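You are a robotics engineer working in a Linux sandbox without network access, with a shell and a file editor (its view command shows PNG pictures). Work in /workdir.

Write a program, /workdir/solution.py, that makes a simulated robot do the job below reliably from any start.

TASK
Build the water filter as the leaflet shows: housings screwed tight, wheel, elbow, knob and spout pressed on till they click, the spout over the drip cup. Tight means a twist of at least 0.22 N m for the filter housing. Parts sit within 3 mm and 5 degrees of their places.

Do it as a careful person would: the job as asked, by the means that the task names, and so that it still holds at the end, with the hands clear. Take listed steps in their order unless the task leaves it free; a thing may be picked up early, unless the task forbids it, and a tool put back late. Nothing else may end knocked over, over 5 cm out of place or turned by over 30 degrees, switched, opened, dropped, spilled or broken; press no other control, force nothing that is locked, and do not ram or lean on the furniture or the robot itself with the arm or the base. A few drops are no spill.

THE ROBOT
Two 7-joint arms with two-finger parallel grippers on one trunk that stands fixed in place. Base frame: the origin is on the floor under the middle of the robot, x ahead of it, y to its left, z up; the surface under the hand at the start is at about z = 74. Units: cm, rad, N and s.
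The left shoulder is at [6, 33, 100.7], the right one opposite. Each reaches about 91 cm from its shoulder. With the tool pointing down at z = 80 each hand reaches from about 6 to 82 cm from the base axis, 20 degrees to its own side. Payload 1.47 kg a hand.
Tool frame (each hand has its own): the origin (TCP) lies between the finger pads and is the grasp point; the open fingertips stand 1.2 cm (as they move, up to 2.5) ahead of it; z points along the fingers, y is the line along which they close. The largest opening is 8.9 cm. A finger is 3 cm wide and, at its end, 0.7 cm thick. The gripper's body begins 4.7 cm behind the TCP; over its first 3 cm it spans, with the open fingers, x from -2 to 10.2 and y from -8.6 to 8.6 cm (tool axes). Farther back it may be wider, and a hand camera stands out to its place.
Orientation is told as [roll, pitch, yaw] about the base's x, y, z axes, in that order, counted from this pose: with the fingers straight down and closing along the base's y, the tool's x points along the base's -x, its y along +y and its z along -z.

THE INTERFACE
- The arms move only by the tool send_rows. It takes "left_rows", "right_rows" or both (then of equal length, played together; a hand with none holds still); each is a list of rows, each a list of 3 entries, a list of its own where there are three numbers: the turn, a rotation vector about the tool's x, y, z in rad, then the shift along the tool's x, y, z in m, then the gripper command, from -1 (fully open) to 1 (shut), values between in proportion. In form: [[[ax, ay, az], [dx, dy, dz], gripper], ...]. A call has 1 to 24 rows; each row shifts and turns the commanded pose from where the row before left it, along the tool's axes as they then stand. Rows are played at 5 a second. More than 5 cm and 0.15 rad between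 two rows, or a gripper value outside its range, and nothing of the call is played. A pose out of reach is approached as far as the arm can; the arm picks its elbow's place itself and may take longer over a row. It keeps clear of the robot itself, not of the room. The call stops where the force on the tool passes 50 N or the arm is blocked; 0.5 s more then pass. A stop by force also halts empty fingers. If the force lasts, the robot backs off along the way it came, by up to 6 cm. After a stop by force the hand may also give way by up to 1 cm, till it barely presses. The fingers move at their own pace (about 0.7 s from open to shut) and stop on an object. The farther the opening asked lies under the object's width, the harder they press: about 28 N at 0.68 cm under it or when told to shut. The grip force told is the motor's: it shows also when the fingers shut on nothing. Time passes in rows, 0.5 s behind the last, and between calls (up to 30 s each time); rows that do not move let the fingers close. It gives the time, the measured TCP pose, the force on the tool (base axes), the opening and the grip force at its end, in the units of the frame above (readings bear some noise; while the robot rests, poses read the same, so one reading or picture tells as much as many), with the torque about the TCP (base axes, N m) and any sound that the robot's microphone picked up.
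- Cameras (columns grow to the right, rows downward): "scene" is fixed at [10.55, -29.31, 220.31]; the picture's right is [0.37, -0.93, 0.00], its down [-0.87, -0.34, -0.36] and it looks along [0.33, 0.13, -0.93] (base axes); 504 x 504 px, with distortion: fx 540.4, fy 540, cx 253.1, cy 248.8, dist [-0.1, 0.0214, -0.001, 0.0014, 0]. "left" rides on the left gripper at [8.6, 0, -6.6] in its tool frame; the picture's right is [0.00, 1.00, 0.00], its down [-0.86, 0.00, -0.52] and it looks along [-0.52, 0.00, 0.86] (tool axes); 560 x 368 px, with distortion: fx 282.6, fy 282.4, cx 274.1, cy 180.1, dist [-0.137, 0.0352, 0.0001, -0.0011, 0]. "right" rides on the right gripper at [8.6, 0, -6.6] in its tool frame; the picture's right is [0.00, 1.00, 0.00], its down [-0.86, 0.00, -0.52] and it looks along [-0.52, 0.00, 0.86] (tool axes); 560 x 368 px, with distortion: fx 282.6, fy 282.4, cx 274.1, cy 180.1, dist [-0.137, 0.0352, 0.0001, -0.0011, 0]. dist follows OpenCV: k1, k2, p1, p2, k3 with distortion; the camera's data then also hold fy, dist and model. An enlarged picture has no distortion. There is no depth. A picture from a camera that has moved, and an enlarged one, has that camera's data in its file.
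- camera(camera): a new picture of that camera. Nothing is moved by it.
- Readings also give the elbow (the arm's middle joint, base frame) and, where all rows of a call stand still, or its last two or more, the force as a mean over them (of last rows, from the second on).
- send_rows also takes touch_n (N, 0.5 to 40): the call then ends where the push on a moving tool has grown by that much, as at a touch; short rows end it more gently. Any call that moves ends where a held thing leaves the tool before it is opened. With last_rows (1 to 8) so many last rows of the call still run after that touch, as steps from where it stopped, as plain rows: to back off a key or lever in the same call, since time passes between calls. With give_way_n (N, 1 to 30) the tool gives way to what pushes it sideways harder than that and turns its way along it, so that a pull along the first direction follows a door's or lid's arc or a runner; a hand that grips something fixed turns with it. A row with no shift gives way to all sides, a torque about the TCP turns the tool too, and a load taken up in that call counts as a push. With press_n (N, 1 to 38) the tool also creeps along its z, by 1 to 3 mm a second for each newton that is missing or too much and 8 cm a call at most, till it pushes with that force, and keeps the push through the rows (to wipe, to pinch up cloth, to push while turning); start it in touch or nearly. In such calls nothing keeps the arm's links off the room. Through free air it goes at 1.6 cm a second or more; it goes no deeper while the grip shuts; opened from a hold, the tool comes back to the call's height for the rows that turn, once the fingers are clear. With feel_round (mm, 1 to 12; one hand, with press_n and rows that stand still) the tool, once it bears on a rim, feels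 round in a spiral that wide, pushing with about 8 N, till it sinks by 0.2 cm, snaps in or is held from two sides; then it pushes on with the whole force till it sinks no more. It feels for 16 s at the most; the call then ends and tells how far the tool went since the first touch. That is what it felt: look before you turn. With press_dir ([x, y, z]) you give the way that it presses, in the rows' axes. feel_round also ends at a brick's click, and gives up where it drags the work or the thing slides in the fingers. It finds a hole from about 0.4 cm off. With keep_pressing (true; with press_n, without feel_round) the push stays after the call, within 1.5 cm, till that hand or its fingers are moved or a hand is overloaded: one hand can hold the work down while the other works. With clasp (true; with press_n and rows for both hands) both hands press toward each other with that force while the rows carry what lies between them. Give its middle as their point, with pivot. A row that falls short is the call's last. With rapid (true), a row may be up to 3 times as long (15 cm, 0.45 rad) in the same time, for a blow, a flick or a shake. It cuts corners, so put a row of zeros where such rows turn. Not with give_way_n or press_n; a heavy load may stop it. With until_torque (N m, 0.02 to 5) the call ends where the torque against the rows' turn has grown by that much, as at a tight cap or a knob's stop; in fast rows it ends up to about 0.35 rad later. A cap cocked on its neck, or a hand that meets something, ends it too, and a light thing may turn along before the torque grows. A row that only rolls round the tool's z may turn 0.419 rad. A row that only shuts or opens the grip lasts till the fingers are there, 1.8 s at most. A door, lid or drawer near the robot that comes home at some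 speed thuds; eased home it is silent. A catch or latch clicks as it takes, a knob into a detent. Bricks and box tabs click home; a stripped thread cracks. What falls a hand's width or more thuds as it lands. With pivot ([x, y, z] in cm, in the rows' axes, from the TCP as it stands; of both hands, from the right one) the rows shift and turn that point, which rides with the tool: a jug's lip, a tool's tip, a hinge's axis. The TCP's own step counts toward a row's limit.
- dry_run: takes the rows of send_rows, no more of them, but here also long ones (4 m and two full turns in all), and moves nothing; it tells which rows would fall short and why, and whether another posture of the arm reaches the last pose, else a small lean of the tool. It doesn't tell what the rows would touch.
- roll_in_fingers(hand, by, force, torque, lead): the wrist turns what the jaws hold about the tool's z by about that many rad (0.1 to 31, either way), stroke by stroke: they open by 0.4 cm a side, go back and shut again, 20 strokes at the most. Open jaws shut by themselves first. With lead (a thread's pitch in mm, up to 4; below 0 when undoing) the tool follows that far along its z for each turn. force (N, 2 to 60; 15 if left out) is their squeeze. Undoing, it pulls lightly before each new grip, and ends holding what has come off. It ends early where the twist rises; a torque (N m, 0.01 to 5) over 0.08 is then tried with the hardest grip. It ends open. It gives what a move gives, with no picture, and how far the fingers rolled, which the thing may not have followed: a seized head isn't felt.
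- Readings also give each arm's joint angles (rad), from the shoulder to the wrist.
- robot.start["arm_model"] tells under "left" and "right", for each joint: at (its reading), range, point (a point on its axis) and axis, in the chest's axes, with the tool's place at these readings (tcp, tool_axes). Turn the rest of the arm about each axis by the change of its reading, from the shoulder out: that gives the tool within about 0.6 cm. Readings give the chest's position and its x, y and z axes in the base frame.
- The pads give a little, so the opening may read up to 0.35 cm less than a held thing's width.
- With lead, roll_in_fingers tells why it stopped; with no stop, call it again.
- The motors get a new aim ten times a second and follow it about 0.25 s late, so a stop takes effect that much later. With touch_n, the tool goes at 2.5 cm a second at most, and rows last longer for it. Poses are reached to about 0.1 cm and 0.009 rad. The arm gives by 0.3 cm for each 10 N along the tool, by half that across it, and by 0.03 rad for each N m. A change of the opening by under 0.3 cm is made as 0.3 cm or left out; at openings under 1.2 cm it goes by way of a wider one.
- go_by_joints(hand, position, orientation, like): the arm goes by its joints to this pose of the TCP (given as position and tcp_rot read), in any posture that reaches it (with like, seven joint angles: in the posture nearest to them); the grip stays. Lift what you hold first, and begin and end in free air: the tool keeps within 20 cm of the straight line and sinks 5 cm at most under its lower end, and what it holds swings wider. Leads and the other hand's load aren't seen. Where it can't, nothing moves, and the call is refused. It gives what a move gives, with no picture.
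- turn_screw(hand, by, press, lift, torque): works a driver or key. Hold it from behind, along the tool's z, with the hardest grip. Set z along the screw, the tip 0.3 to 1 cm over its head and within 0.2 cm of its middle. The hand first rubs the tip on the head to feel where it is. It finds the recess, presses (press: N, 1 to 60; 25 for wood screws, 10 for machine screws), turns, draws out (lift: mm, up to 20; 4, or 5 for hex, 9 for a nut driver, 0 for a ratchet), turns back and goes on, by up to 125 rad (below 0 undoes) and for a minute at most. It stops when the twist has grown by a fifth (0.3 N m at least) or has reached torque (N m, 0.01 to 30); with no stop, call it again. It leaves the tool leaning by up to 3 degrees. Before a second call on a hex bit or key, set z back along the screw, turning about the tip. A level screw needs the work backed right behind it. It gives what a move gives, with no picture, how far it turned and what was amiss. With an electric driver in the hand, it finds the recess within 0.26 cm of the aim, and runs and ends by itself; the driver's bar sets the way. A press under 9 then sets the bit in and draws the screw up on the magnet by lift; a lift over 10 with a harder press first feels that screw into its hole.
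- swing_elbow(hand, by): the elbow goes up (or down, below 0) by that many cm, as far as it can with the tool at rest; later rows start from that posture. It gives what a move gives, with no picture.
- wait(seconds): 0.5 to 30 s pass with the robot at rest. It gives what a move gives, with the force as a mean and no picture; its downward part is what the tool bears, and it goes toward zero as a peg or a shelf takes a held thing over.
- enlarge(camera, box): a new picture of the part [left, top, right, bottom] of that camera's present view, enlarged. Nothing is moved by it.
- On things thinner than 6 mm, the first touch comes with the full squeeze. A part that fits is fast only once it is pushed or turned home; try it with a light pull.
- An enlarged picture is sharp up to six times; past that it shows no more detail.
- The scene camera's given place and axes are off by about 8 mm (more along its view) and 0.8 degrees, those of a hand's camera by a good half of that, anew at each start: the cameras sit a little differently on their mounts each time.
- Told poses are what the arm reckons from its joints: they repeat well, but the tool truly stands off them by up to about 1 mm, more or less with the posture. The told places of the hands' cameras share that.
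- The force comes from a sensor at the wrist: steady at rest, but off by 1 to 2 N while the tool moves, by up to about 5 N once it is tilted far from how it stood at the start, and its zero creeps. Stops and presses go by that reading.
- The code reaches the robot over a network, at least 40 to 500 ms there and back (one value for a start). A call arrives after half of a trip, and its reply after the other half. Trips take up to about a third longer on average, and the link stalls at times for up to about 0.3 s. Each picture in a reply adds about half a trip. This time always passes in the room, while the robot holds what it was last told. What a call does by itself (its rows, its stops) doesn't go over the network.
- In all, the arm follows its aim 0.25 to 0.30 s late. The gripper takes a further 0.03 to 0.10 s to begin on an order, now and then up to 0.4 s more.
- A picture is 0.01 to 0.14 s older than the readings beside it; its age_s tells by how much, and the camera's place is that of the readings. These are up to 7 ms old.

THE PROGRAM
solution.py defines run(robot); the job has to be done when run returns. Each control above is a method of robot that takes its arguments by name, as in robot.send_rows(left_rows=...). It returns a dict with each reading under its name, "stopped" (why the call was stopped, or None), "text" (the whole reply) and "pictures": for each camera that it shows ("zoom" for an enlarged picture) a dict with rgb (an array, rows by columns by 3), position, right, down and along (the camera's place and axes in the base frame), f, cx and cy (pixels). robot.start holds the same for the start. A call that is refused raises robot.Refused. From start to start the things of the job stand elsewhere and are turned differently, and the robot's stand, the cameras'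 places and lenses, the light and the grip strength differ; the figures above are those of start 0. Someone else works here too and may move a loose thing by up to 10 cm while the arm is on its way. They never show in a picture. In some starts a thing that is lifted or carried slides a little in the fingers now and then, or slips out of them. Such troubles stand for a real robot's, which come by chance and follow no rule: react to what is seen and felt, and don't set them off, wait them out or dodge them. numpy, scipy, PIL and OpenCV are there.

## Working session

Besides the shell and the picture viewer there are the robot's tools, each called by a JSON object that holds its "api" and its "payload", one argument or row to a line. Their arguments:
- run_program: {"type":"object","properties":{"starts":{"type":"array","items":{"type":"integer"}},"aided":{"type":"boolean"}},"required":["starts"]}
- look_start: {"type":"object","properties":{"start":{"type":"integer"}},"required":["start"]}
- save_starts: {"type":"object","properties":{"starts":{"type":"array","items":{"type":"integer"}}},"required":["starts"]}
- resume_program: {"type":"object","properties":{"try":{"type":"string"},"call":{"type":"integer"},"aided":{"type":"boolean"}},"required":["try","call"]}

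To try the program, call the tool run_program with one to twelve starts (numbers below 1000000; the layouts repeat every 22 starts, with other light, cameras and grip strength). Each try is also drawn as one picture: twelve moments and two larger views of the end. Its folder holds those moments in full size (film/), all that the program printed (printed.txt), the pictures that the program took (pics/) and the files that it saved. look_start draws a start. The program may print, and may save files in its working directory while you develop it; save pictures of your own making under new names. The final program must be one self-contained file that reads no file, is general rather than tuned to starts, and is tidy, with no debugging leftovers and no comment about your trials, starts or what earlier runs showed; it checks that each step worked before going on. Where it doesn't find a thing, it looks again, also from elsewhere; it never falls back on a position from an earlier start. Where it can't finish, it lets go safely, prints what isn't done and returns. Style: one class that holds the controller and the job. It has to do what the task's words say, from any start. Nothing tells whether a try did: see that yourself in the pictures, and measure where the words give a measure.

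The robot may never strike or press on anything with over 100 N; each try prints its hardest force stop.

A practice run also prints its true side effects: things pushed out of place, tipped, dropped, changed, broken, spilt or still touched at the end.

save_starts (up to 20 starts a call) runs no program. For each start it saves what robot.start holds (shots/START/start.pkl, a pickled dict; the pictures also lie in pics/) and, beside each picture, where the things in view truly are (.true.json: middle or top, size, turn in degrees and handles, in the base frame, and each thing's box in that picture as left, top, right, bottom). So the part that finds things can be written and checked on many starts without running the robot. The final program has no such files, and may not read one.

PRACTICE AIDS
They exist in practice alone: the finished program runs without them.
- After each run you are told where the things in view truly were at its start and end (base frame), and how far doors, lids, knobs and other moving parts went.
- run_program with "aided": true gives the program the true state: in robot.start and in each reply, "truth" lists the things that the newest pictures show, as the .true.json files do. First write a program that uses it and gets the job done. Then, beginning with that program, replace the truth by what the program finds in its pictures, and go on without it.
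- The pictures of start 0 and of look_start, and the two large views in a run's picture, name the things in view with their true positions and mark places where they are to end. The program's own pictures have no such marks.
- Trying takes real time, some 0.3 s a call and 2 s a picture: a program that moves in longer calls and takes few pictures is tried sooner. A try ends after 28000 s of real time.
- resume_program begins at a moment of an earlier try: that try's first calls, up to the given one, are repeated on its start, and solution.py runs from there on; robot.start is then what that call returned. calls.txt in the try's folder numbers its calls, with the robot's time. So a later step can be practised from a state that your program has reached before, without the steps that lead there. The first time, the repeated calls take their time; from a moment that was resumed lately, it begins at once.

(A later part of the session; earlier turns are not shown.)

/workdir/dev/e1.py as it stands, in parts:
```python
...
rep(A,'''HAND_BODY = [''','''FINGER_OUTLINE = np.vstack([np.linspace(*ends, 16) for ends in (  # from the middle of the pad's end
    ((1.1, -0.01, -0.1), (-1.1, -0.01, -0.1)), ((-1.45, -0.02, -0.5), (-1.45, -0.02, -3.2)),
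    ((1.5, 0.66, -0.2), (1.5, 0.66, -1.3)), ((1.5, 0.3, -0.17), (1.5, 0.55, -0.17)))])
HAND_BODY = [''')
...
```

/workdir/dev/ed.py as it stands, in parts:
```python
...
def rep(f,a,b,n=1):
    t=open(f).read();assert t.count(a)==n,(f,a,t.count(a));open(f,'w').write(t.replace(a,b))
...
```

```bash
cd /workdir; cat src/g_handling.py src/h_job.py
```

```text
    # ------------------------------------------------------------ handling

    def holding(self):
        """Whether the fingers still stand on the load."""
        return abs(self.gap(self.hand) - self.load.grasp.width) < 0.45

    def load_frame(self):
        return self.tool(self.hand) @ self.load.in_hand

    def refit_load(self, view):
        """Fits the load's pose in the fingers to a new view."""
        load, (x, y, z) = self.load, view.tool[:3, :3].T
        self.among_others([view], load)
        fits = []
        for play, sunk in ((1, 0), (6, 0), (4, 0.6)):
            freedoms = freedoms_of([0.3 * x, 0.03 * y, 0.06 * play * Z], [0.015 * play * y, 0.01 * play * x, 0.01 * play * z])
            frame = fit_edges([view], load.kind.shape, shifted(load.frame, -sunk * Z), freedoms, 0.2 + 0.1 * play, 0.12)[0]
            fits.append((agreement([view], load.kind, frame) - 0.04 * (play > 1) - 0.05 * sunk, frame))
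            self.note("load", (frame - load.frame)[:3, 3] @ view.tool[:3, :3], turn_vector(frame[:3, :3] @ load.frame[:3, :3].T) @ view.tool[:3, :3], round(fits[-1][0], 2))
        frame = max(fits, key=lambda fit: fit[0])[1]
        if not self.holding():
            raise Failure(f"the {load.kind.name} left the fingers")
        load.frame, load.in_hand = frame, inverse(view.tool) @ frame

    def roomy_opening(self, thing, tool, width, plays):
        """The widest of these openings for which the fingers have room beside a thing."""
        relief, openings = self.relief(thing), np.minimum(width + np.array(plays), WIDEST).round(1)
        costs = [crowding(relief, carry(tool, hand_points(opening)), (BLOCKED, 1, 0, 0)) for opening in openings]
        costs = np.array(costs) - 0.5 * np.array(plays)
        return openings[costs.argmin() if costs.min() < BLOCKED / 2 else -1]

    def take(self, move):
        """Grips a thing where a last look from above it shows it to be."""
        thing, hand, grasp = move.thing, move.hand, move.grasp
        self.note("TAKE", thing.kind.name, hand, "cost", round(move.cost, 1), "lean", round(np.degrees(angle_between(move.frame[:3, :3] @ grasp.tool[:3, 2], -Z))), "w", grasp.width, thing.frame[:3, 3])
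        thing.frame, tool = move.frame, move.frame @ grasp.tool
        self.set_opening(hand, self.roomy_opening(thing, tool, grasp.width, (2.4, 2.0, 1.6, 1.3, 1.0)))
        self.travel(hand, move.joints, raised(tool, HOVER))
        self.expect(thing, self.picture(hand))
        self.glide(hand, raised(thing.frame @ grasp.tool, 3.5), touch_n=12)
        if self.state["stopped"] or self.glide(hand, thing.frame @ grasp.tool, 0.6, touch_n=6):
            raise Failure(f"the fingers met something on their way to the {thing.kind.name}", thing)
        self.set_opening(hand, 0)
        thing.hand, thing.grasp, thing.in_hand, self.load = hand, grasp, inverse(self.tool(hand)) @ thing.frame, thing
        thing.in_hand[1, 3] = inverse(grasp.tool)[1, 3]
        if grasp.is_rough:
            grasp.width = max(self.gap(hand), 0.9)
        if not self.holding():
            raise Failure(f"the fingers did not close on the {thing.kind.name}")

    def lift(self, rise):
        if self.glide(self.hand, shifted(self.tool(self.hand), Z * rise), 1.5, touch_n=15) or not self.holding():
            raise Failure(f"the {self.load.kind.name} did not come up")

    def bring_over(self, goals, rise):
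        """Carries the load to above the handiest of the goals, which it returns."""
        load = self.load
        grasp = SimpleNamespace(tool=inverse(load.in_hand), width=load.grasp.width)
        costs, ends, joints = reach_for(self.arms[load.hand], self.relief(), shifted(goals, 0.25 * Z), [grasp], (0, 0.7), rise)
        if costs[0] >= BLOCKED:
            raise Failure(f"the {load.kind.name} cannot be brought to its place")
        self.travel(load.hand, joints[0])
        return goals[ends[0]]

    def move_load(self, frame, step=2.5, **options):
        return self.glide(self.hand, frame @ inverse(self.load.in_hand), step, **options)

    def lower(self, goal, beyond, force=5):
        """Lowers the load to the goal and on, till it touches; tells how far above the goal it is then."""
        self.move_load(shifted(goal, -Z * beyond), 0.2, touch_n=force)
        if not self.holding():
            raise Failure(f"the {self.load.kind.name} left the fingers")
        self.note("height", (self.load_frame() - goal)[:3, 3])
        return (self.load_frame() - goal)[2, 3]

    def let_go(self):
        load, tool = self.load, self.tool(self.hand)
        load.frame, self.load = self.load_frame(), None
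        plays = (0.5,) if load.kind is RING else (2.4, 1.6, 1.0, 0.7)
        self.set_opening(self.hand, self.roomy_opening(load, tool, load.grasp.width, plays))
        if self.glide(self.hand, raised(tool, HOVER), 1.5, touch_n=6):
            raise Failure(f"the fingers caught on the {load.kind.name}", load)

    def set_down(self, goals):
        """Puts the load down on the table, at one of the goals."""
        load = self.load
        goal = self.bring_over(goals, 3)
        self.refit_load(self.picture(self.hand))
        if self.move_load(shifted(goal, 0.8 * Z), touch_n=8) or self.lower(goal, 0.8) > 0.6:
            raise Failure(f"something is in the way of the {load.kind.name}")
        self.let_go()
        load.frame, load.flat, load.score = goal, True, SURE
        self.expect(load, self.picture(self.hand))

    def turn_in_place(self, move, turns):
        """Grips a thing and takes it through these turns about its own axis."""
        self.take(move)
        tools = move.thing.frame @ turns @ inverse(move.thing.in_hand)
        if self.pass_through(self.hand, tools, touch_n=12):
            raise Failure(f"the {move.thing.kind.name} does not turn")
        self.let_go()
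        self.expect(move.thing, self.picture(self.hand))

    def insert(self, seat):
        """Lowers the load into its seat, aiming by what the hand's camera shows of both."""
        goal = self.bring_over(goals_at(self.base, seat), seat.depth + 2.5)
        on_base = inverse(self.base.frame) @ goal
        for _ in range(3):
            for _ in range(2):
                view = self.picture(self.hand)
                self.expect(self.base, view, reach=0.3)
                self.refit_load(view)
                goal = self.base.frame @ on_base
                self.note("off", (goal - self.load.frame)[:3, 3])
                self.move_load(shifted(goal, Z * (seat.depth + 0.4)), 1.0, touch_n=8)
            height = self.lower(goal, 0.0 if seat.kind is RING else 0.6)
            if height > 0.3 + 0.2 * seat.clicks and seat.kind is not RING:
                down = -Z @ self.tool(self.hand)[:3, :3]
                self.send(self.hand, [STILL] * 3, press_n=8, feel_round=3, press_dir=down.tolist())
                height = (self.load_frame() - goal)[2, 3]
                self.note("height", height)
            if height < 0.5 + 0.2 * seat.clicks:
                return goal
            self.lift(seat.depth + 1.5 - height)
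        raise Failure(f"the {seat.kind.name} does not go into its place")

    def press_ring_down(self, ring, seat):
        """Wipes a ring's high side off the collar that it hangs on, with the shut fingertips, and presses it down."""
        frame = self.base.frame @ seat.frame
        out = unit(-ring.frame[:3, 2] * (1, 1, 0))
        move = best_move(self.arms, thing_at(STRIP, pose(frame[:3, 3] + 2.6 * out + 2 * Z, axes_along(Z, out))), self.relief(ring))
        if move is None:
            raise Failure("no hand can press the sealing ring down")
        hand, tool, seen_at = move.hand, move.frame @ move.grasp.tool, middle_of(ring)
        self.set_opening(hand, 4)
        self.travel(hand, move.joints)
        self.expect(ring, self.picture(hand))
        tool = shifted(tool, middle_of(ring) - seen_at)
        self.set_opening(hand, 0)
        self.glide(hand, shifted(tool, 1.5 * Z), touch_n=8)
        self.glide(hand, shifted(tool, -0.7 * Z), 0.15, touch_n=2)
        self.glide(hand, shifted(self.tool(hand), 0.6 * out), 0.25, press_n=3, press_dir=(-Z @ tool[:3, :3]).tolist())
        self.glide(hand, shifted(self.tool(hand), -1.6 * Z), 0.2, touch_n=5)
        self.note("height of ring", (self.tool(hand) - tool)[:3, 3])
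        self.glide(hand, shifted(self.tool(hand), HOVER * Z), touch_n=8)
        self.set_opening(hand, 5)
        self.check_placed(ring, frame)

    def press_home(self, seat):
        """Pushes the load on, harder and harder, till it clicks."""
        down = (-Z @ self.tool(self.hand)[:3, :3]).tolist()
        for force in (16, 22, 28, 36):
            if not among(seat, self.fast):
                self.send(self.hand, [STILL] * 5, press_n=force, press_dir=down)
        if not among(seat, self.fast):
            raise Failure(f"the {seat.kind.name} did not click")

    def screw_tight(self, housing, seat):
        move = best_move(self.arms, housing, self.relief(housing), choice=straight_grasps(HOUSING))
        if move is None:
            raise Failure("the housing cannot be gripped from above")
        self.take(move)
        for _ in range(3):
            if self.call("roll_in_fingers", hand=self.hand, by=31, torque=TIGHT, lead=1.8):
                break
        if "torque asked" in (self.state["stopped"] or ""):
            self.fast.append(seat)
        self.let_go()
        self.check_placed(housing, self.base.frame @ seat.frame)

    # ------------------------------------------------------------ the job

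    def move_to_seat(self, thing, seat, relief):
        """The best move of a thing to its seat, or to its perch if it has one and lies on its side; or None."""
        if thing.frame[2, 2] < 0.9:
            seat = next((perch for perch in self.perches if perch.kind is thing.kind), seat)
        move = best_move(self.arms, thing, relief, shifted(goals_at(self.base, seat), 0.25 * Z), relief, seat.depth + 2.5)
        return move and SimpleNamespace(**vars(move), seat=seat)

    def add_perch(self, perch, leeway):
        """Finds the turns in which a part can stand loosely in a socket, to be gripped anew from above."""
        home = last_seat(perch.kind)
        relief, frames, skin_of = self.relief_before(home, []), perch.frame @ turns_of(24), perch.kind.shape.skin
        moves = [self.move_to_seat(thing_at(perch.kind, self.base.frame @ frame), home, relief) for frame in frames]
        costs = np.array([move.cost if move else BLOCKED for move in moves])
        costs += crowding(relief, spread(self.base.frame @ frames, skin_of[skin_of[:, 2] > 2.5]), (0, 0, BLOCKED, 0))
        perch.frames = frames[costs < costs.min() + leeway]
        self.perches.append(perch)

    def relief_before(self, seat, things):
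        """The relief with these things, and the filter as it will stand when the seat's turn comes."""
        before = SEATS[:[other is seat for other in SEATS].index(True)]
        return relief_of(self.ground, [thing_at(built(before), self.base.frame), *things])

    def shift_aside(self, thing, seat):
        """Moves a thing to a free spot, best one from where a hand can take it to its seat. Tells if it could."""
        relief, later = self.relief(thing), self.relief_before(seat, self.others(thing, self.base))
        if best_move(self.arms, thing, relief) is None:
            return False
        options = []
        for rest in thing.kind.rests + thing.kind.tumbles:
            for rank, goals in enumerate(free_places(later, thing.kind, rest, 6)):
                if options and min(cost for cost, _, _ in options) < 4 + 0.5 * rank:
                    break
                for some in [goals] if is_round(thing.kind, rest) else [goals[first::6] for first in range(min(len(goals), 6))]:
                    move = best_move(self.arms, thing, relief, shifted(some, 0.25 * Z), relief, 3)
                    if move:
                        onward = self.move_to_seat(thing_at(thing.kind, shifted(move.goal, -0.25 * Z)), seat, later)
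                        options.append((move.cost + 0.5 * rank + (onward.cost if onward else 40 - 8 * rest[2, 2]), move, some))
        if not options:
            return False
        cost, move, goals = min(options, key=lambda option: option[0])
        self.note("STAGE", thing.kind.name, round(cost, 1), move.goal[:3, 3])
        self.take(move)
        self.lift(HOVER)
        self.set_down(goals if is_round(thing.kind, move.goal) else shifted(move.goal[None], -0.25 * Z))
        return True

    def swing_spout_clear(self, spout, blocked, choice):
        """Turns the standing spout about its stem, so that the blocked thing can be reached. Tells if it could."""
        relief, home, options = self.relief(spout), last_seat(SPOUT), []
        later, neck = self.relief_before(home, self.others(self.base, *self.loose())), SPOUT.shape.skin[SPOUT.shape.skin[:, 2] > 2.5]
        moves = list(filter(None, (best_move(self.arms, spout, relief, choice=[grasp]) for grasp in SPOUT.grasps)))
        for way in (1, -1):
            sweep = spout.frame @ turns_of(48)[way * np.arange(25)]
            reaches = [reach_along(self.arms[move.hand], relief, move.joints, sweep @ move.grasp.tool, 2.4) for move in moves]
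            for steps in range(6, 25, 2):
                move = cheapest(move for move, reach in zip(moves, reaches) if reach > steps)
                if move is None or crowding(relief, spread(sweep[:steps + 1], neck), (1, 1, 1, 0)).any():
                    break
                turned = thing_at(SPOUT, sweep[steps])
                pick = best_move(self.arms, blocked, relief_of(self.ground, [*self.others(spout, blocked), turned]), choice=choice)
                if pick:
                    onward = self.move_to_seat(turned, home, later)
                    to_base = distance_to(BASE.shape, carry(inverse(self.base.frame) @ turned.frame, neck) * (1, 1, 0)).min()
                    cost = move.cost + pick.cost + (onward.cost if onward else 30) + 0.5 * max(8 - to_base, 0) - 0.1 * steps
                    options.append((cost, move, sweep[:steps + 1]))
        if options:
            cost, move, sweep = min(options, key=lambda option: option[0])
            self.note("PARK", round(cost, 1), len(sweep))
            self.turn_in_place(move, inverse(sweep[0]) @ sweep)
        return bool(options)

    def clear_way_to(self, blocked, choice=None, lay_down=False):
        """Moves away a part that keeps the hands from the blocked one. Tells if it could.

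        The spout is only turned in its stand, unless it is to be laid down.
        """
        def distance(other):
            return distance_to(other.kind.shape, carry(inverse(other.frame), [middle_of(blocked)]))[0]

        near = sorted((other for other in self.loose() if other is not blocked and distance(other) < 30), key=distance)
        if best_move(self.arms, blocked, self.relief(blocked), choice=choice):
            return False
        for count, other in enumerate(near):
            if best_move(self.arms, blocked, self.relief(blocked, *near[:count + 1]), choice=choice):
                if other.kind is SPOUT and other.frame[2, 2] > 0.9 and not lay_down:
                    return self.swing_spout_clear(other, blocked, choice)
                return self.shift_aside(other, last_seat(other.kind)) or self.clear_way_to(other)
        return False

    def pluck_out(self, thing):
        """Takes a thing out of a tight spot by whatever grip there is room for. Tells if it could."""
        relief, choice = self.relief(thing), rough_grasps(thing)
        rest = pose(-Z * (thing.kind.shape.skin @ thing.frame[2, :3]).min(), thing.frame[:3, :3])
        goals = np.vstack(free_places(relief, thing.kind, rest, 3))
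        move = best_move(self.arms, thing, relief, shifted(goals, 0.25 * Z), relief, 3, choice)
        if move is None:
            return self.clear_way_to(thing, choice)
        self.note("PLUCK", thing.kind.name, round(move.cost, 1))
        self.take(move)
        self.lift(HOVER)
        self.set_down(goals)
        self.things = self.others(thing)
        self.examine([thing])
        return True

    def bring_in_reach(self, thing, seat):
        if not (self.clear_way_to(thing) or self.shift_aside(thing, seat) or self.pluck_out(thing)
                or self.clear_way_to(thing, lay_down=True)):
            raise Failure(f"no hand can get at the {thing.kind.name}", thing)

    def fetch_early(self):
        """Moves the parts out that the growing filter would shut in."""
        for thing in self.loose():
            seat = last_seat(thing.kind)
            fixed = self.others(self.base, *self.loose())
            now = best_move(self.arms, thing, relief_of(self.ground, [self.base, *fixed]))
            later = best_move(self.arms, thing, self.relief_before(seat, fixed))
            if now and (later is None or later.cost > now.cost + 4):
                self.bring_in_reach(thing, seat)
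                return False
        return True

    def misfit(self, thing, seat):
        """How far a part shows from its seat, in units of what a picture can tell."""
        local, middle = inverse(self.base.frame @ seat.frame) @ thing.frame, thing.kind.middle
        yaw = np.abs(np.angle(np.exp(1j * heading(local[:, 0]) * thing.kind.symmetry))) / thing.kind.symmetry
        return max(np.linalg.norm(carry(local, middle) - middle) / 0.55, angle_between(local[:3, 2], Z) / 0.14,
                   yaw / 0.1 * (thing.kind.symmetry <= 2))

    def put_in(self, move):
        thing, seat = move.thing, move.seat
        self.take(move)
        self.fast = [other for other in self.fast if other is not seat]
        self.lift(HOVER)
        goal = self.insert(seat)
        if seat.clicks:
            self.press_home(seat)
        self.let_go()
        self.check_placed(thing, goal if thing.kind is HOUSING else shifted(goal, -Z * seat.drop))

    def fetch(self, candidates, seat):
        """Puts one of the candidates into the seat, or else makes that easier."""
        move = cheapest(self.move_to_seat(thing, seat, self.relief(thing)) for thing in candidates)
        if move:
            self.put_in(move)
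        elif not self.clear_way_to(thing_at(seat.kind, shifted(goals_at(self.base, seat)[0], 0.25 * Z))):
            pick = cheapest(best_move(self.arms, thing, self.relief(thing)) for thing in candidates)
            self.bring_in_reach(pick.thing if pick else candidates[0], seat)

    def advance(self):
        """Takes one step toward filling the first open seat; tells if it is filled."""
        seat = self.open_seats()[0]
        if not self.loose(seat.kind):
            raise Failure(f"no {seat.kind.name} is to be seen")
        thing = min(self.loose(seat.kind), key=lambda thing: self.misfit(thing, seat))
        misfit = self.misfit(thing, seat)
        if misfit < 1 and (among(seat, self.fast) or not seat.clicks and seat.kind is not HOUSING):
            self.things = self.others(thing)
            self.set_filled([*self.filled, seat])
            self.note("SEATED", seat.kind.name)
            return True
        offset = np.linalg.norm((middle_of(thing) - carry(self.base.frame, seat.frame[:3, 3]))[:2])
        if misfit < 2 and seat.kind is HOUSING:
            self.screw_tight(thing, seat)
        elif offset < 0.6 and misfit < 3.5 and seat.kind is RING:
            self.press_ring_down(thing, seat)
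        else:
            self.fetch([thing] if misfit < 6 else self.loose(seat.kind), seat)
        return False

    def free_hand(self):
        """Puts down what the working hand holds and takes it clear."""
        load, hand = self.load, self.hand
        if load is not None and self.holding():
            self.glide(hand, shifted(self.tool(hand), Z * 4), 1.5, touch_n=15)
            relief = self.relief()
            try:
                self.set_down(np.vstack([goals for rest in load.kind.rests for goals in free_places(relief, load.kind, rest, 4)]))
            except Failure:
                if self.load is not None:
                    self.glide(hand, shifted(self.tool(hand), Z * (TABLE - self.tool(hand)[2, 3])), 0.5, touch_n=5)
                    self.let_go()
            return
        if load is not None:
            self.things, self.load = self.others(load), None
            self.set_opening(hand, max(self.gap(hand), load.grasp.width) + 0.8)
        self.glide(hand, raised(self.tool(hand), HOVER), 1.5, touch_n=15)

    def inspect(self):
        """Looks the filter over from three sides."""
        self.review(self.views_of(carry(self.base.frame, (0, -2, 8)), 32, 3))
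        return True

    def persist(self, step):
        """Repeats a step till it tells that it is done, and sets right what went wrong on the way."""
        failure, point = None, None
        for _ in range(12):
            try:
                if point is not None:
                    self.free_hand()
                    self.look_again(point, failure.suspect)
                    point = None
                if step():
                    return
            except Failure as trouble:
                print(f"Trying again: {trouble}.")
                self.note("FAILURE", trouble)
                failure, point = trouble, self.tool(self.hand)[:3, 3]
        raise failure or Failure("a part cannot be brought to its place")

    def build(self):
        self.survey()
        self.add_perch(seat(ELBOW, STAGES[1], 14.15, 1.27), 2)
        self.add_perch(seat(SPOUT, OUTLET, 3.2, 1.6), 7)
        self.note("SURVEYED")
        self.persist(self.fetch_early)
        self.fill_seats()

    def fill_seats(self):
        for _ in range(2 * len(SEATS)):
            if self.open_seats():
                self.persist(self.advance)
                if not self.open_seats():
                    self.persist(self.inspect)

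    def withdraw(self):
        """Lets go of all and folds both arms back, as far as that can be."""
        with suppress(Failure):
            if self.load is not None:
                self.free_hand()
        for hand in sorted(HANDS, key=lambda hand: hand != self.hand):
            with suppress(Failure):
                self.follow(hand, parked(self.joints(hand)), None)

    def work(self):
        try:
            self.build()
        except Failure as failure:
            print(f"Giving up: {failure}.")
        self.withdraw()
        if self.open_seats():
            print("Not in place:", ", ".join(seat.kind.name for seat in self.open_seats()) + ".")
        else:
            print("The water filter is built.")


def run(robot):
    FilterBuilder(robot).work()
```

```bash
cd /workdir; cat dev/dbg.py dev/x0.py mk.sh dev/ed.py dev/b.sh dev/o.sh dev/d2.py dev/dry.sh dev/dry.py dev/lib.py; ls dev runs | head -150
```

```text
MAXFAIL = 7
_print = print
def print(*a, **k):
    if 'file' in k or not a[0].startswith('Trying'): _print(*a, **k)
import pickle, time, sys, json, traceback
np.set_printoptions(precision=2, suppress=True, linewidth=200)
class Dbg(FilterBuilder):
    def __init__(s, robot):
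        s.out = open('out.txt', 'w', buffering=1); s.pics = []; s.n = 0; s.truth = []; s.t0 = time.time()
        s.resumed = robot.start['t'] > 1
        if s.resumed:
            old = pickle.load(open('/workdir/shots/0/start.pkl', 'rb'))
            class R:
                start = old
            super().__init__(R); s.robot, s.state = robot, robot.start
        else: super().__init__(robot)
        if s.resumed: s.restore()
        s.keep(robot.start)
    def checkpoint(s, tag):
        import os, copy
        os.makedirs('/workdir/ck', exist_ok=True)
        d = {k: v for k, v in vars(s).items() if k not in ('robot', 'state', 'out', 'pics', 't0', 'resumed', 'fails')}
        class P(pickle.Pickler):
            def persistent_id(p, o):
                for k, v in globals().items():
                    if k.isupper() and v is o and isinstance(o, SimpleNamespace): return k
                if o is s.base.kind: return 'None'
                for i, v in enumerate(SEATS):
                    if v is o: return 'SEATS[%d]' % i
        import gzip
        with gzip.open('/workdir/ck/%s.gz' % s.key(), 'wb', 1) as f: P(f).dump(d)
        s.note('CHECKPOINT', tag, 'call', s.n, 't', s.state['t'], '/workdir/ck/%s.gz' % s.key())
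    def key(s): return '_'.join('%.0f' % v for v in (*s.state['left_position'], *s.state['right_position'])) + '_%.0f' % s.state['t']
    def restore(s):
        import gzip, glob
        class U(pickle.Unpickler):
            def persistent_load(p, k): return eval(k)
        here = np.array(s.key().split('_'), float)
        f = min(glob.glob('/workdir/ck/*.gz'), key=lambda f: np.abs(np.array(f[12:-3].split('_'), float) - here).sum())
        vars(s).update(U(gzip.open(f)).load()); s.base.kind = built(s.filled); s.note('restored', f, s.key())
    def true_local(s, name, near):
        if not s.truth: return
        b = [t for t in s.truth if 'filter base' in t['name']][-1]
        B = yawed((*b['centre'][:2], TABLE), np.radians(b['yaw'])) @ pose((0, 3.55, 0))
        for t in s.last_truth:
            if t['name'].endswith(name) and np.linalg.norm((carry(inverse(B), t['centre']) - near)[:2]) < 6: s.note('TRUE', carry(inverse(B), t['centre']), 'z', np.array(t['foot_top_z']) - 74, 'tilt', t['tilt'], 'yaw', (t['yaw'] - b['yaw']) % 360)
    def keep(s, r):
        if r.get('truth'): s.last_truth = r['truth']
        for t in r.get('truth') or []:
            s.truth = [o for o in s.truth if not (o['name'] == t['name'] and np.linalg.norm(np.subtract(o['centre'], t['centre'])) < 1)] + [t]
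    def note(s, *w):
        if w[0] == 'SEATS' and (w[2] is None or w[2] > .4): return
        print('   ', *w, file=s.out)
        if w[0] == 'FALLEN': s.note('TRUE', *[(t['centre'], t['tilt']) for t in s.truth if w[1] in t['name']][-3:])
        if w[0] == 'PLACED': s.true_local(w[1], w[2])
        if w[0] in ('SEATED', 'SURVEYED'): s.send('right', [STILL]); s.checkpoint(w[-1])
        if w[0] == 'FAILURE':
            s.fails = getattr(s, 'fails', 0) + 1
            if s.fails > MAXFAIL: raise SystemError('enough')
    def call(s, control, **k):
        s.state.pop('truth', None)
        try: super().call(control, **k); r = s.state
        except Refusal as e:
            print('REFUSED', control, e, file=s.out); raise
        s.n += 1; s.keep(r)
        h = k.get('hand') or k.get('camera') or ('left' if 'left_rows' in k else 'right')
        if control in ('camera', 'enlarge'):
            p = r['pictures'][h if control == 'camera' else 'zoom']
            q = dict(p); q['rgb'] = cv2.imencode('.png', p['rgb'])[1]
            s.pics.append(dict(n=s.n, cam=h, pic=q, tool=s.tool(h) if h != 'scene' else None, gap=s.gap(h) if h != 'scene' else None, truth=r.get('truth'),
                               lens=dict(vars(s.lenses[h])) if h != 'scene' else None, things=[(t.kind.name, t.frame.copy()) for t in s.things] + [(q.kind.name, s.base.frame @ q.frame) for q in s.filled]))
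            print(s.n, 'pic', len(s.pics) - 1, h, file=s.out)
        else:
            o = {a: b for a, b in k.items() if not a.endswith('rows') and a not in ('hand', 'position', 'orientation', 'like', 'press_dir')}
            extra = [l for l in r['text'].split('\n') if l and not l.startswith(('t:', 'left_', 'right_', 'chest', 'truth', 'stops so far')) and 'joints allow' not in l]
            print(s.n, control[:4], h[0], o or '', 'p', np.array(r[h + '_position']), 'F', np.array(r[h + '_wrist_force']).round(1), 'M', np.array(r[h + '_moment']), 'g', r[h + '_finger_gap'], r[h + '_grip_force'], ' '.join(extra).replace('the force on the tool changed by as much as was asked','TOUCH').split('; the commanded pose')[0][:500], *[l for l in extra if l.startswith('heard')], file=s.out)
        return r['stopped']
    def build(s):
        if not s.resumed: return super().build()
        if not s.filled: s.persist(s.fetch_early)
        s.fill_seats()
    def look_again(s, point, suspect):
        super().look_again(point, suspect)
        for seat in SEATS:
            if s.lacking(seat.kind) and seat is last_seat(seat.kind): s.note('LACKING', seat.kind.name, [(t['centre'], t['tilt']) for t in s.truth if seat.kind.name in t['name']][-2:])
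    def save(s):
        s.note('real %.0f s, cpu %.0f s, sim %.0f s' % (time.time() - s.t0, time.process_time(), s.state['t']))
        pickle.dump(dict(pics=s.pics, truth=s.truth), open('log.pkl', 'wb'))
def run(robot):
    s = Dbg(robot)
    try: main(s)
    except SystemError: s.note('ENOUGH')
    except Exception: traceback.print_exc(file=s.out); _print(traceback.format_exc()[-300:])
    finally: s.save()
def main(s): s.work()

cat src/[a-h]_*.py dev/dbg.py $1 > solution.py; python -m py_compile solution.py
import os
os.chdir('/workdir/src')
A,B,C,D,E,F,G,H=sorted(f for f in os.listdir('.') if f.endswith('.py'))
def rep(f,a,b,n=1):
    t=open(f).read();assert t.count(a)==n,(f,a,t.count(a));open(f,'w').write(t.replace(a,b))
def span(f,a,b,new):
    t=open(f).read();assert t.count(a)==1,(f,a,t.count(a));i=t.index(a);j=t.index(b,i) if b else len(t);open(f,'w').write(t[:i]+new+t[j:])
grep -e PLACED -e TRUE -e FALLEN -e ENOUGH -e LACKING -e SEATS -e ROUTE -e PLUCK -e TAKE -e FAIL -e STAGE -e PARK -e height -e REFUSED -e Error -e real -e heard -e 'left the tool' /workdir/runs/$1*/out.txt | sed "s|.workdir.ck.*||" | sed 's/  */ /g;s/\[ /[/g' | cut -c1-${2:-200}
grep -v -e route -e 'go_b.*[0-9] *$' -e 'z \[1.2' -e '^[0-9]* send . .* g [0-9.]* [0-9.]* *$' -e '^[0-9]* pic' -e '    found' -e SEATED /workdir/runs/$1*/out.txt | sed "s|.workdir.ck.*||" | sed 's/  */ /g;s/\[ /[/g' | cut -c1-${2:-220}
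from off import *
D=pickle.load(open('fin.pkl','rb'));RR=[]
def res(vs):
    tot=0;st=np.linspace(-.3,.3,121)
    for v in vs:
        P,u,n=finger_edges(v);sc=v.focal[0]/((P-camera_in(v)[:3,3])@camera_in(v)[:3,2])
        tot=tot+np.sqrt(edge_strength(v,u[:,None]+(st[None,:]*sc[:,None])[...,None]*n[:,None],n)[0].clip(0))
    return st[tot.reshape(8,16,-1).mean(1).argmax(1)]*np.repeat([1,-1],4)
old=[]
for run,d in D.items():
    ls={h:SimpleNamespace(**d['ls'][h]) for h in HANDS};L=d['L'];vs=[getview(e,ls[e['cam']]) for e in L[:-1]]
    ths=L[-1]['things'];f0=ths[0][1];e0=[l.error.copy() for l in ls.values()]
    old+=[res([v for v in vs if v.hand==h]) for h in HANDS]
    if len(sys.argv)<2:continue
    for l in ls.values():l.error=np.zeros(6)
    f=[e for e in L if e['things']][0]['things'][0][1]
    for k,n in enumerate((d['n1']+1,len(vs))):
        for v in vs:v.blockers=[((STAND if 'stand' in n else NEXT_KIT if 'next' in n else kind_named(n)).shape,g) for n,g in ths[1:]]*k
        for r in (.8,.3,.15)[k:]: f,sh=fit_edges(vs[:n],BASE.shape,f,freedoms_of([X,Y],[Z*.03]),r,.4,list(ls.values()))
    r=[res([v for v in vs if v.hand==h]) for h in HANDS];RR+=r
    print(run[-2:],(f0-d['B'])[:2,3].round(2),(f-d['B'])[:2,3].round(2),'res',np.abs(r).max(1),'d',*[((l.error-e)*[1,1,1,20,20,20]).round(2) for l,e in zip(ls.values(),e0)],'%.2f'%np.mean([agreement([v],BASE,f) for v in vs[-4:]]),flush=True)
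print('old',np.median(old,0),np.std(old,0))
if RR:print('new',np.median(RR,0),np.std(RR,0))
export OMP_NUM_THREADS=1; cd /workdir/dev; (timeout 570 python dry.py "${1:-range(22,32)}" > /tmp/w1 2>&1 & timeout 570 python dry.py "${2:-range(32,42)}" > /tmp/w2 2>&1; wait); cat /tmp/w1 /tmp/w2
from off import *
def world(n,cls=FilterBuilder):
    class R: start=pickle.load(open('/workdir/shots/0/start.pkl','rb'))
    s=cls(R);d=pickle.load(open('/workdir/w/%d.pkl'%n,'rb'));s.ground,s.room=d['ground'],d['room']
    s.things=[thing_at([k for k in KINDS+[STAND,NEXT_KIT] if k.name==a][0],f,sc) for a,f,sc in d['things']];s.base=s.things[0];s.log=[]
    for t in s.loose(SPOUT):t.frame[2,3]=TABLE+.6
    return s
def lean(m):return np.degrees(angle_between(m.frame[:3,:3]@m.grasp.tool[:3,2],-Z))
class Dry(FilterBuilder):
    def take(s,m):
        s.m=m;s.load=m.thing;m.thing.frame=m.frame;s.log.append('%s%s%s%.0f/%.0f'%('ROUGH'*m.grasp.is_rough,m.thing.kind.name.split()[-1][:4],m.hand[0].upper(),m.cost,lean(m)))
    def look_again(s,*a):pass
    def examine(s,f):s.things+=f
    def inspect(s):return True
    def turn_in_place(s,m,turns):
        s.take(m);m.thing.frame=m.thing.frame@turns[-1];s.load=None;s.log[-1]+='TURN%.0f'%np.degrees(heading(turns[-1][:,0]))
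    def lift(s,r):pass
    def set_down(s,goals,depth=0):
        s.load.frame=goals[np.abs(goals-s.m.goal).sum((1,2)).argmin()];s.log[-1]+='>(%.0f,%.0f,t%.0f)'%(*s.load.frame[:2,3],np.degrees(angle_between(s.load.frame[:3,2],Z)));s.load=None
    def put_in(s,move):
        seat=move.seat
        s.take(move);s.load.frame=shifted(move.goal,-Z*(.25+seat.drop));s.fast+=[seat]*seat.clicks;s.load=None
        if move.cost<6 and seat.kind is not ELBOW and seat.kind is not SPOUT and lean(move)<35:s.log.pop()
    def screw_tight(s,h,q):
        s.fast.append(q)
        assert best_move(s.arms,h,s.relief(h),choice=straight_grasps(HOUSING))
    def picture(s,h):pass
    def refit(s,*a):return True
    def persist(s,step,*a):
        for i in range(10):
            if step(*a):return
        raise Failure('loop')
    def survey(s):pass
if __name__=='__main__':
  for n in eval(sys.argv[1]):
    s=world(n,Dry);t=time.time()
    try:s.build()
    except Failure as e:s.log.append('FAIL %s'%e);show(s,'/workdir/v/f%d.png'%n)
    print(n,'%.0fs'%(time.time()-t),[len(p.frames) for p in s.perches],*s.log,flush=True)
import glob,pickle,sys
for f in sorted(glob.glob('/workdir/src/[a-d]_*.py')): exec(compile(open(f).read(),f,'exec'))
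from mont import mont
np.set_printoptions(precision=3,suppress=True,linewidth=150)
def load(d): return pickle.load(open('/workdir/runs/'+d+'/log.pkl','rb'))
def mkview(e):
    tool=pose(*e['pose']);v=view_of(e['pic'],tool);v.blockers=[(shape_of(fingers(e['r'][e['cam']+'_finger_gap'])),tool,.5)];v.raw=e['pic']['rgb'];v.tag=e['tag'];return v
def draw(v,items,sp=.12,s=1,crop=None):
    im=cv2.resize(v.raw if hasattr(v,'raw') else v.rgb.astype(np.uint8),None,fx=s,fy=s,interpolation=cv2.INTER_CUBIC)
    im=np.clip(im*min(2.2,235/max(30,np.percentile(im,99.5))),0,255).astype(np.uint8);allp=[]
    for sh,T in items:
        p=visible_edges(v,sh,T,sp)[1];allp.append(p)
        for u in (p+.5)*s-.5: cv2.circle(im,tuple(int(round(a*16)) for a in u),10,(255,0,255),-1,cv2.LINE_AA,4)
    if crop:
        p=np.vstack(allp)
        if len(p):
            c=((p.min(0)+p.max(0))/2+.5)*s;im=cv2.getRectSubPix(im,crop,tuple(map(float,c)))
        else: im=im[:crop[1],:crop[0]]
    return im
def tri(vs,uv):
    A=np.zeros((3,3));b=np.zeros(3)
    for v,u in zip(vs,uv):
        K=np.array([[v.focal[0],0,v.middle[0]],[0,v.focal[1],v.middle[1]],[0,0,1]])
        n=cv2.undistortPoints(np.array(u,float).reshape(1,1,2),K,np.array(v.dist)).ravel();d=unit(camera_in(v)[:3,:3]@np.r_[n,1]);M=np.eye(3)-np.outer(d,d);A+=M;b+=M@camera_in(v)[:3,3]
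    return np.linalg.solve(A,b)
def onz(v,u,z):
    K=np.array([[v.focal[0],0,v.middle[0]],[0,v.focal[1],v.middle[1]],[0,0,1]])
    n=cv2.undistortPoints(np.array(u,float).reshape(-1,1,2),K,np.array(v.dist)).reshape(-1,2);d=np.c_[n,np.ones(len(n))]@camera_in(v)[:3,:3].T;c=camera_in(v)[:3,3];return c+d*(z-c[2])/d[:,2:]
import time
def loadrun(d):
    d=glob.glob('/workdir/runs/'+d)[-1]
    L=pickle.load(open(d+'/log.pkl','rb'));return L
def getview(e,lens=None):
    p=dict(e['pic']);p['rgb']=cv2.imdecode(p['rgb'],1)
    v=view_of(p,lens or SimpleNamespace(**e['lens']),e['tool'],e['gap']);v.hand=e['cam'];v.raw=p['rgb']
    return v
def survey(n,cal=True):
    L=loadrun('01[12]_start%d'%n);ls={}
    for h in HANDS:
        e=[e for e in L['pics'] if e['cam']==h][3];ls[h]=lens_of({**e['pic'],'rgb':cv2.imdecode(e['pic']['rgb'],1)},e['tool'])
        if cal:ls[h].error=pickle.load(open('/workdir/dev/cal.pkl','rb'))[n,h]
    return L,[getview(e,ls[e['cam']]) for e in L['pics']],ls
KINDS=[BASE,RING,SEDIMENT,CARBON,MINERAL,CAP,HOUSING,BAR,KNOB,WHEEL,ELBOW,COLLAR,CUP,GRID,SPOUT]
def kind_named(n): return [k for k in KINDS if k.name in n][-1] if 'collar' not in n else COLLAR
def truthpose(t):
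    k=kind_named(t['name']);c=np.array(t['centre']);y=np.radians(t['yaw'])
    if k is BASE:return k,yawed((*c[:2],TABLE),y)@pose((0,3.55,0))
    s=k.shape.skin;mid=(s.min(0)+s.max(0))/2
    if t['tilt']>45:return k,yawed(c,y)@pose(axes=turn(-Y*np.pi/2))@pose(-mid)
    return k,yawed(c,y)@pose(-mid)
dev:
a.txt
b.sh
ba.pkl
ba.py
ba2.pkl
base0.py
cal.pkl
cal16r.pkl
cal16r2.pkl
cam.py
colours.pkl
cr.py
d1.py
d2.py
dbg.py
det.pkl
deta.pkl
detb.pkl
dry.py
dry.sh
e1.py
e2.py
e3.py
e4.py
ed.py
fin.pkl
fin.py
ground.pkl
kin.py
lib.py
loads.py
m1.py
m2.py
m2b.py
m3.py
m4.py
meas.py
mkworld.py
mont.py
o.sh
off.py
ov.py
pv.py
s1.py
s2.py
t1.py
t10.py
t11.py
t12.py
t13.py
t14.py
t15.py
t16.py
t17.py
t18.py
t19.py
t2.py
t20.py
t21.py
t22.py
t3.py
t4.py
t5.py
t6.py
t7.py
t8.py
t9.py
why.py
x0.py
x1.py
x2.py
x3.py
x4.py
xl.py

runs:
002_start1
003_start0
004_start0
005_start0
005_start1
005_start2
005_start3
006_start0
006_start16
007_start16
008_start16
009_start16
010_start16
011_start22
011_start23
011_start24
011_start25
011_start26
011_start27
011_start28
011_start29
011_start30
011_start31
012_start32
012_start33
012_start34
012_start35
012_start36
012_start37
012_start38
012_start39
012_start40
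012_start41
013_start25
014_start27
015_start27
016_start27
017_start27
018_start27
019_start27
020_start27
021_start27
022_start23
023_start23
024_start23
025_start26
025_start31
026_start23
027_start23
028_start25
028_start30
029_start25
029_start30
030_start22
030_start23
030_start24
030_start26
030_start27
030_start30
031_start22
031_start23
031_start24
031_start25
031_start26
031_start27
031_start28
031_start29
032_start30
032_start31
032_start32
032_start33
032_start34
032_start35
```

```bash
cd /workdir/dev; cat > e5.py <<'E'
from ed import *
rep(A,'''    ((1.1, -0.01, -0.1), (-1.1, -0.01, -0.1)), ((-1.45, -0.02, -0.5), (-1.45, -0.02, -3.2)),
    ((1.5, 0.66, -0.2), (1.5, 0.66, -1.3)), ((1.5, 0.3, -0.17), (1.5, 0.55, -0.17)))])''','''    ((1.1, 0.015, -0.1), (-1.1, 0.015, -0.1)), ((-1.45, 0.02, -0.5), (-1.45, 0.02, -3.2)),
    ((1.5, 0.74, -0.2), (1.5, 0.74, -1.3)), ((1.5, 0.3, -0.15), (1.5, 0.55, -0.15)))])''')
E
python e5.py; time python d2.py; cat off.py | head -30
```

```text
old [ 0.003 -0.005  0.005  0.008 -0.008  0.     0.005  0.015] [0.068 0.066 0.068 0.056 0.055 0.059 0.056 0.05 ]
import sys,os,glob,gzip,pickle
sys.path.insert(0,'/workdir/dev')
from lib import *
for f in ('e_robot','f_finding','g_handling','h_job'): pass
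exec(compile(''.join(open(f).read() for f in sorted(glob.glob('/workdir/src/[e-h]_*.py'))),'cls','exec'))
def restore(run,tag=-1):
    d=glob.glob('/workdir/runs/'+run+'*')[-1];ls=[l for l in open(d+'/out.txt') if 'CHECKPOINT' in l]
    l=ls[tag] if isinstance(tag,int) else [l for l in ls if tag in l][-1]
    t=float(l.split(' t ')[1].split()[0]);fs=[f for f in glob.glob('/workdir/ck/*.gz') if abs(float(f[:-3].split('_')[-1])-t)<.51]
    f=l.split()[-1] if l.split()[-1].endswith('.gz') else max(fs,key=os.path.getmtime)
    class U(pickle.Unpickler):
        def persistent_load(p,k): return eval(k)
    class R: start=pickle.load(open('/workdir/shots/0/start.pkl','rb'))
    s=FilterBuilder(R);vars(s).update(U(gzip.open(f)).load());s.base.kind=built(s.filled);s.note=print
    return s
def show(s,out='/workdir/v/a.png'):
    r=s.relief()[200:540,100:640,0][::-1,::-1]-74
    cv2.imwrite(out,cv2.resize(cv2.applyColorMap(np.uint8(np.sqrt(r.clip(0,25))*51),cv2.COLORMAP_TURBO),None,fx=1.6,fy=1.6,interpolation=0))
real	0m9.744s
user	0m9.772s
sys	0m0.294s
```

```bash
cd /workdir/dev; time python d2.py x
```

```text
22 [-0.05  0.05] [-0.05  0.05] res [0.02  0.025] d [-0.04  0.04 -0.    0.03  0.02  0.01] [-0.   -0.01  0.01 -0.01  0.    0.01] 0.78
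24 [0.07 0.06] [0.06 0.06] res [0.02  0.015] d [-0.   -0.   -0.02 -0.01  0.   -0.01] [ 0.01  0.08 -0.02  0.04 -0.   -0.01] 0.82
26 [-0.04  0.06] [-0.03  0.07] res [0.015 0.015] d [-0.03 -0.02  0.02 -0.01  0.02  0.01] [-0.01 -0.   -0.01 -0.    0.01  0.01] 0.80
27 [-0.04  0.09] [-0.04  0.09] res [0.015 0.02 ] d [-0.02 -0.05  0.03 -0.03  0.01  0.01] [-0.06  0.06 -0.    0.03  0.04  0.02] 0.78
28 [-0.   -0.06] [-0.03 -0.04] res [0.015 0.025] d [ 0.02  0.06 -0.02  0.03 -0.01  0.  ] [-0.17 -0.08 -0.02 -0.05  0.07 -0.01] 0.80
38 [ 0.12 -0.02] [ 0.09 -0.01] res [0.035 0.035] d [-0.04  0.12  0.01  0.06  0.02  0.02] [-0.03  0.07 -0.02  0.04  0.01 -0.01] 0.84
39 [-0.02  0.06] [-0.03  0.06] res [0.01 0.02] d [ 0.04 -0.   -0.03 -0.01 -0.02 -0.01] [-0.04  0.05 -0.01  0.03  0.02 -0.  ] 0.79
40 [0.23 0.06] [0.15 0.05] res [0.03 0.03] d [ 0.4  -0.03 -0.04 -0.05 -0.2  -0.01] [ 0.    0.18 -0.15  0.07 -0.   -0.01] 0.78
23 [-0.09  0.08] [-0.09  0.08] res [0.035 0.015] d [-0.03 -0.04  0.   -0.03  0.02 -0.  ] [ 0.01 -0.    0.   -0.   -0.   -0.  ] 0.80
25 [-0.   0.1] [-0.01  0.1 ] res [0.025 0.015] d [ 0.08  0.02  0.03  0.02 -0.05 -0.02] [-0.04  0.01 -0.02  0.01  0.02 -0.  ] 0.79
29 [-0.04  0.11] [-0.04  0.11] res [0.02 0.02] d [ 0.05 -0.03 -0.   -0.02 -0.03 -0.02] [ 0.04  0.02 -0.    0.01 -0.02 -0.01] 0.80
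30 [ 0.02 -0.02] [ 0.01 -0.04] res [0.015 0.03 ] d [ 0.02 -0.01  0.02 -0.   -0.01  0.02] [ 0.13  0.13  0.02  0.06 -0.07 -0.  ] 0.81
31 [-0.08 -0.11] [-0.07 -0.1 ] res [0.01  0.035] d [-0.01  0.03  0.    0.02 -0.    0.01] [ 0.01 -0.14 -0.03 -0.08 -0.01  0.  ] 0.76
32 [-0.02  0.04] [-0.02  0.04] res [0.035 0.02 ] d [-0.02  0.03  0.02  0.02  0.01  0.01] [-0.06  0.05  0.    0.03  0.04  0.02] 0.80
33 [-0.03  0.15] [-0.02  0.15] res [0.03  0.015] d [-0.04 -0.04  0.01 -0.02  0.02  0.  ] [ 0.03 -0.01 -0.01 -0.   -0.02 -0.  ] 0.79
34 [-0.07  0.14] [-0.09  0.12] res [0.015 0.03 ] d [ 0.09 -0.02 -0.02 -0.01 -0.04 -0.02] [-0.14 -0.    0.05 -0.02  0.07  0.  ] 0.76
35 [0.05 0.  ] [0.03 0.01] res [0.035 0.08 ] d [ 0.1   0.11 -0.04  0.06 -0.06 -0.01] [-0.03  0.07 -0.01  0.04  0.01 -0.  ] 0.81
old [ 0.003 -0.005  0.005  0.008 -0.008  0.     0.005  0.015] [0.068 0.066 0.068 0.056 0.055 0.059 0.056 0.05 ]
new [ 0.005 -0.003  0.003  0.005  0.    -0.005 -0.003  0.005] [0.013 0.01  0.017 0.017 0.01  0.009 0.014 0.013]
real	1m9.508s
user	1m9.352s
sys	0m0.431s
```

```bash
cd /workdir; sh dev/b.sh 033_start28 170 | grep -v -e 'TRUE' -e height | head -120
```

```text
 FALLEN elbow [75.63 -35.62 75.64] tilt 87.0 0.67 flat False reach 3
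 STAGE top bar 1.8 [39. -13. 74.25]
 TAKE top bar left cost 1.7 lean 15 w 2.56 [73.93 3.77 74. ]
 TAKE sealing ring left cost 0.1 lean 0 w 0.98 [55.29 36.02 75.2 ]
 PLACED sealing ring [-10.82 0.65 2.77] tilt 2.0 yaw -0.0 0.78
 TAKE sealing ring left cost 0.1 lean 0 w 0.98 [51.81 29.46 75.2 ]
 PLACED sealing ring [-2.56 0.63 2.73] tilt 2.3 yaw -0.0 0.69
 TAKE sealing ring left cost 0.1 lean 0 w 0.98 [48.23 22.88 75.2 ]
 PLACED sealing ring [5.76 0.64 3.7 ] tilt 14.6 yaw -107.2 0.91
 PLACED sealing ring [5.8 0.55 2.69] tilt 1.3 yaw -0.0 0.62
 TAKE sediment cartridge left cost 0.1 lean 0 w 3.56 [74.04 20.45 74. ]
 PLACED sediment cartridge [-10.79 0.61 2.83] tilt 0.2 yaw 0.0 0.75
 TAKE carbon cartridge left cost 0.1 lean 0 w 3.56 [63.01 31.34 74. ]
 PLACED carbon cartridge [-2.56 0.68 2.73] tilt 0.4 yaw 0.0 0.81
 TAKE mineral cartridge left cost 0.8 lean 15 w 3.56 [38.02 35.48 74. ]
 PLACED mineral cartridge [5.89 0.7 2.78] tilt 1.6 yaw 180.0 0.82
 TAKE cartridge cap left cost 0.1 lean 0 w 1.38 [46.92 -18.57 74. ]
 PLACED cartridge cap [-10.66 0.62 8.91] tilt 0.1 yaw -0.0 0.83
 TAKE cartridge cap right cost 0.1 lean 0 w 1.38 [51.55 -26.97 74. ]
239 go_b r p [53.43 -24.43 86.09] F [0.1 0.5 -0.3] M [-0.03 0.03 0.01] g 0.0 21.3 stopped (right hand): the held thing left the tool
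 FAILURE the right arm was stopped on its way
 FALLEN cartridge cap [52.86 -24.46 74.79] tilt 0.0 0.81 flat True reach 14
 FALLEN cartridge cap [52.97 -24.62 74.79] tilt 0.0 0.8 flat True reach 3
 TAKE cartridge cap right cost 0.1 lean 0 w 1.38 [42.63 -27.28 74. ]
 PLACED cartridge cap [-2.48 0.64 8.83] tilt 0.1 yaw -0.0 0.78
 TAKE cartridge cap right cost 0.1 lean 0 w 1.38 [52.97 -24.62 74. ]
 PLACED cartridge cap [5.85 0.65 8.76] tilt 0.2 yaw 0.0 0.78
 TAKE filter housing left cost 2.4 lean 60 w 5.5 [79.65 34.77 76.75]
 PLACED filter housing [-10.79 0.56 3.87] tilt 0.2 yaw 0.0 0.66
 TAKE filter housing left cost 0.1 lean 0 w 5.5 [65.5 7.21 77.87]
 PLACED filter housing [-10.83 0.5 3.22] tilt 0.3 yaw -0.0 0.65
 TAKE filter housing left cost 3.6 lean 30 w 5.5 [38.84 3.81 76.75]
 PLACED filter housing [-2.46 0.58 3.92] tilt 1.0 yaw 135.0 0.72
 TAKE filter housing left cost 0.1 lean 1 w 5.5 [65.44 -1.34 77.92]
 PLACED filter housing [-2.52 0.57 3.24] tilt 0.3 yaw -0.0 0.69
 STAGE filter housing 10.2 [49.1 5.37 77. ]
 TAKE filter housing left cost 7.6 lean 33 w 5.38 [84.39 25.46 76.75]
361 send l {'touch_n': 15} p [85.42 26.91 81.68] F [0.9 0.5 0. ] M [-0.09 0.11 -0.06] g 0.0 12.5 stopped in row 3 (left hand): the held thing left the tool
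 FAILURE the filter housing did not come up
 FALLEN filter housing [88.95 26.39 76.75] tilt 90.0 0.72 flat True reach 14
 FALLEN knob [92.22 25.21 75.17] tilt 90.0 0.01 flat True reach 14
 FALLEN elbow [82.24 13.31 76.12] tilt 61.0 0.45 flat False reach 14
 FALLEN filter housing [88.98 26.43 76.75] tilt 90.0 0.73 flat True reach 3
 FALLEN elbow [82.68 13.09 75.87] tilt 155.0 0.45 flat False reach 3
 FALLEN elbow [81.71 -20.66 74.9 ] tilt 90.0 0.3 flat True reach 3
 FALLEN elbow [75.68 -35.64 75.73] tilt 93.0 0.56 flat False reach 3
 FALLEN knob [84.64 -37.99 75.12] tilt 0.0 0.78 flat True reach 3
 STAGE filter housing 10.2 [49.1 5.37 77. ]
 TAKE filter housing left cost 7.6 lean 33 w 5.38 [83.78 25.21 76.75]
 ROUTE right 4235
 TAKE filter housing left cost 2.7 lean 60 w 5.5 [49.21 5.06 76.75]
 PLACED filter housing [5.95 0.63 3.86] tilt 1.0 yaw 0.0 0.69
 TAKE filter housing right cost 0.1 lean 1 w 5.5 [65.5 -9.48 77.86]
 PLACED filter housing [5.82 0.61 3.33] tilt 0.4 yaw -0.0 0.68
 TAKE top bar left cost 0.1 lean 0 w 2.56 [38.94 -12.89 74. ]
487 go_b l p [38.94 -12.99 90.8 ] F [0. 0.3 1.3] M [-0.05 0.01 0. ] g 0.0 21.4 heard: thud stopped (left hand): the held thing left the tool heard: thud
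 FAILURE the left arm was stopped on its way
 FALLEN top bar [39.07 -13.33 74.75] tilt 0.0 0.84 flat True reach 14
 FALLEN top bar [39.1 -13.32 74.75] tilt 0.0 0.86 flat True reach 3
 TAKE top bar left cost 0.1 lean 0 w 2.56 [39.1 -13.32 74. ]
 PLACED top bar [-2.51 0.6 12.6 ] tilt 0.4 yaw -179.9 0.76
 TAKE knob right cost 2.0 lean 15 w 2.34 [84.64 -37.99 74. ]
534 send r {'press_n': 16} p [62.55 -20.63 80.54] F [-8.3 -1.6 15. ] M [0.09 0.27 0.16] g 2.39 26.3 heard: snap heard: snap
 PLACED knob [16.05 -2.79 2.97] tilt 0.1 yaw 15.0 0.74
 FAILURE no hand can get at the elbow
 SEATS top bar 0.371298386762499
 FALLEN elbow [64.06 -35.27 77.05] tilt 105.0 0.23 flat False reach 14
 FALLEN elbow [73.06 -50.78 74.89] tilt 90.0 0.42 flat True reach 3
 FALLEN elbow [75.93 -35.86 74.89] tilt 90.0 0.5 flat True reach 3
 PARK 14.6 9
 TAKE spout right cost 1.8 lean 45 w 1.2 [71.54 -42.04 74.6 ]
 FAILURE the fingers met something on their way to the spout
 FALLEN spout [71.37 -38.47 83.28] tilt 0.0 0.69 flat True reach 14
 FALLEN spout [71.45 -38.78 83.28] tilt 0.0 0.72 flat True reach 3
 FAILURE no hand can get at the elbow
 FALLEN elbow [64.25 -35.01 76.42] tilt 47.0 0.37 flat False reach 14
 FALLEN elbow [76.17 -36.07 75.99] tilt 11.0 0.56 flat False reach 3
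 PARK 11.1 9
 TAKE spout right cost 1.8 lean 45 w 1.2 [71.38 -42.29 74.6 ]
 FAILURE the fingers met something on their way to the spout
 FALLEN elbow [75.89 -35.83 74.89] tilt 90.0 0.56 flat True reach 14
 FALLEN spout [71.46 -38.48 83.78] tilt 3.0 0.68 flat False reach 14
 FALLEN spout [71.44 -38.79 83.28] tilt 0.0 0.7 flat True reach 3
 FALLEN elbow [76.03 -35.94 74.89] tilt 90.0 0.51 flat True reach 3
 PARK 14.4 9
 TAKE spout right cost 1.8 lean 45 w 1.2 [71.55 -42.2 74.6 ]
 FAILURE the fingers met something on their way to the spout
 ENOUGH
 real 1186 s, cpu 233 s, sim 1538 s
```

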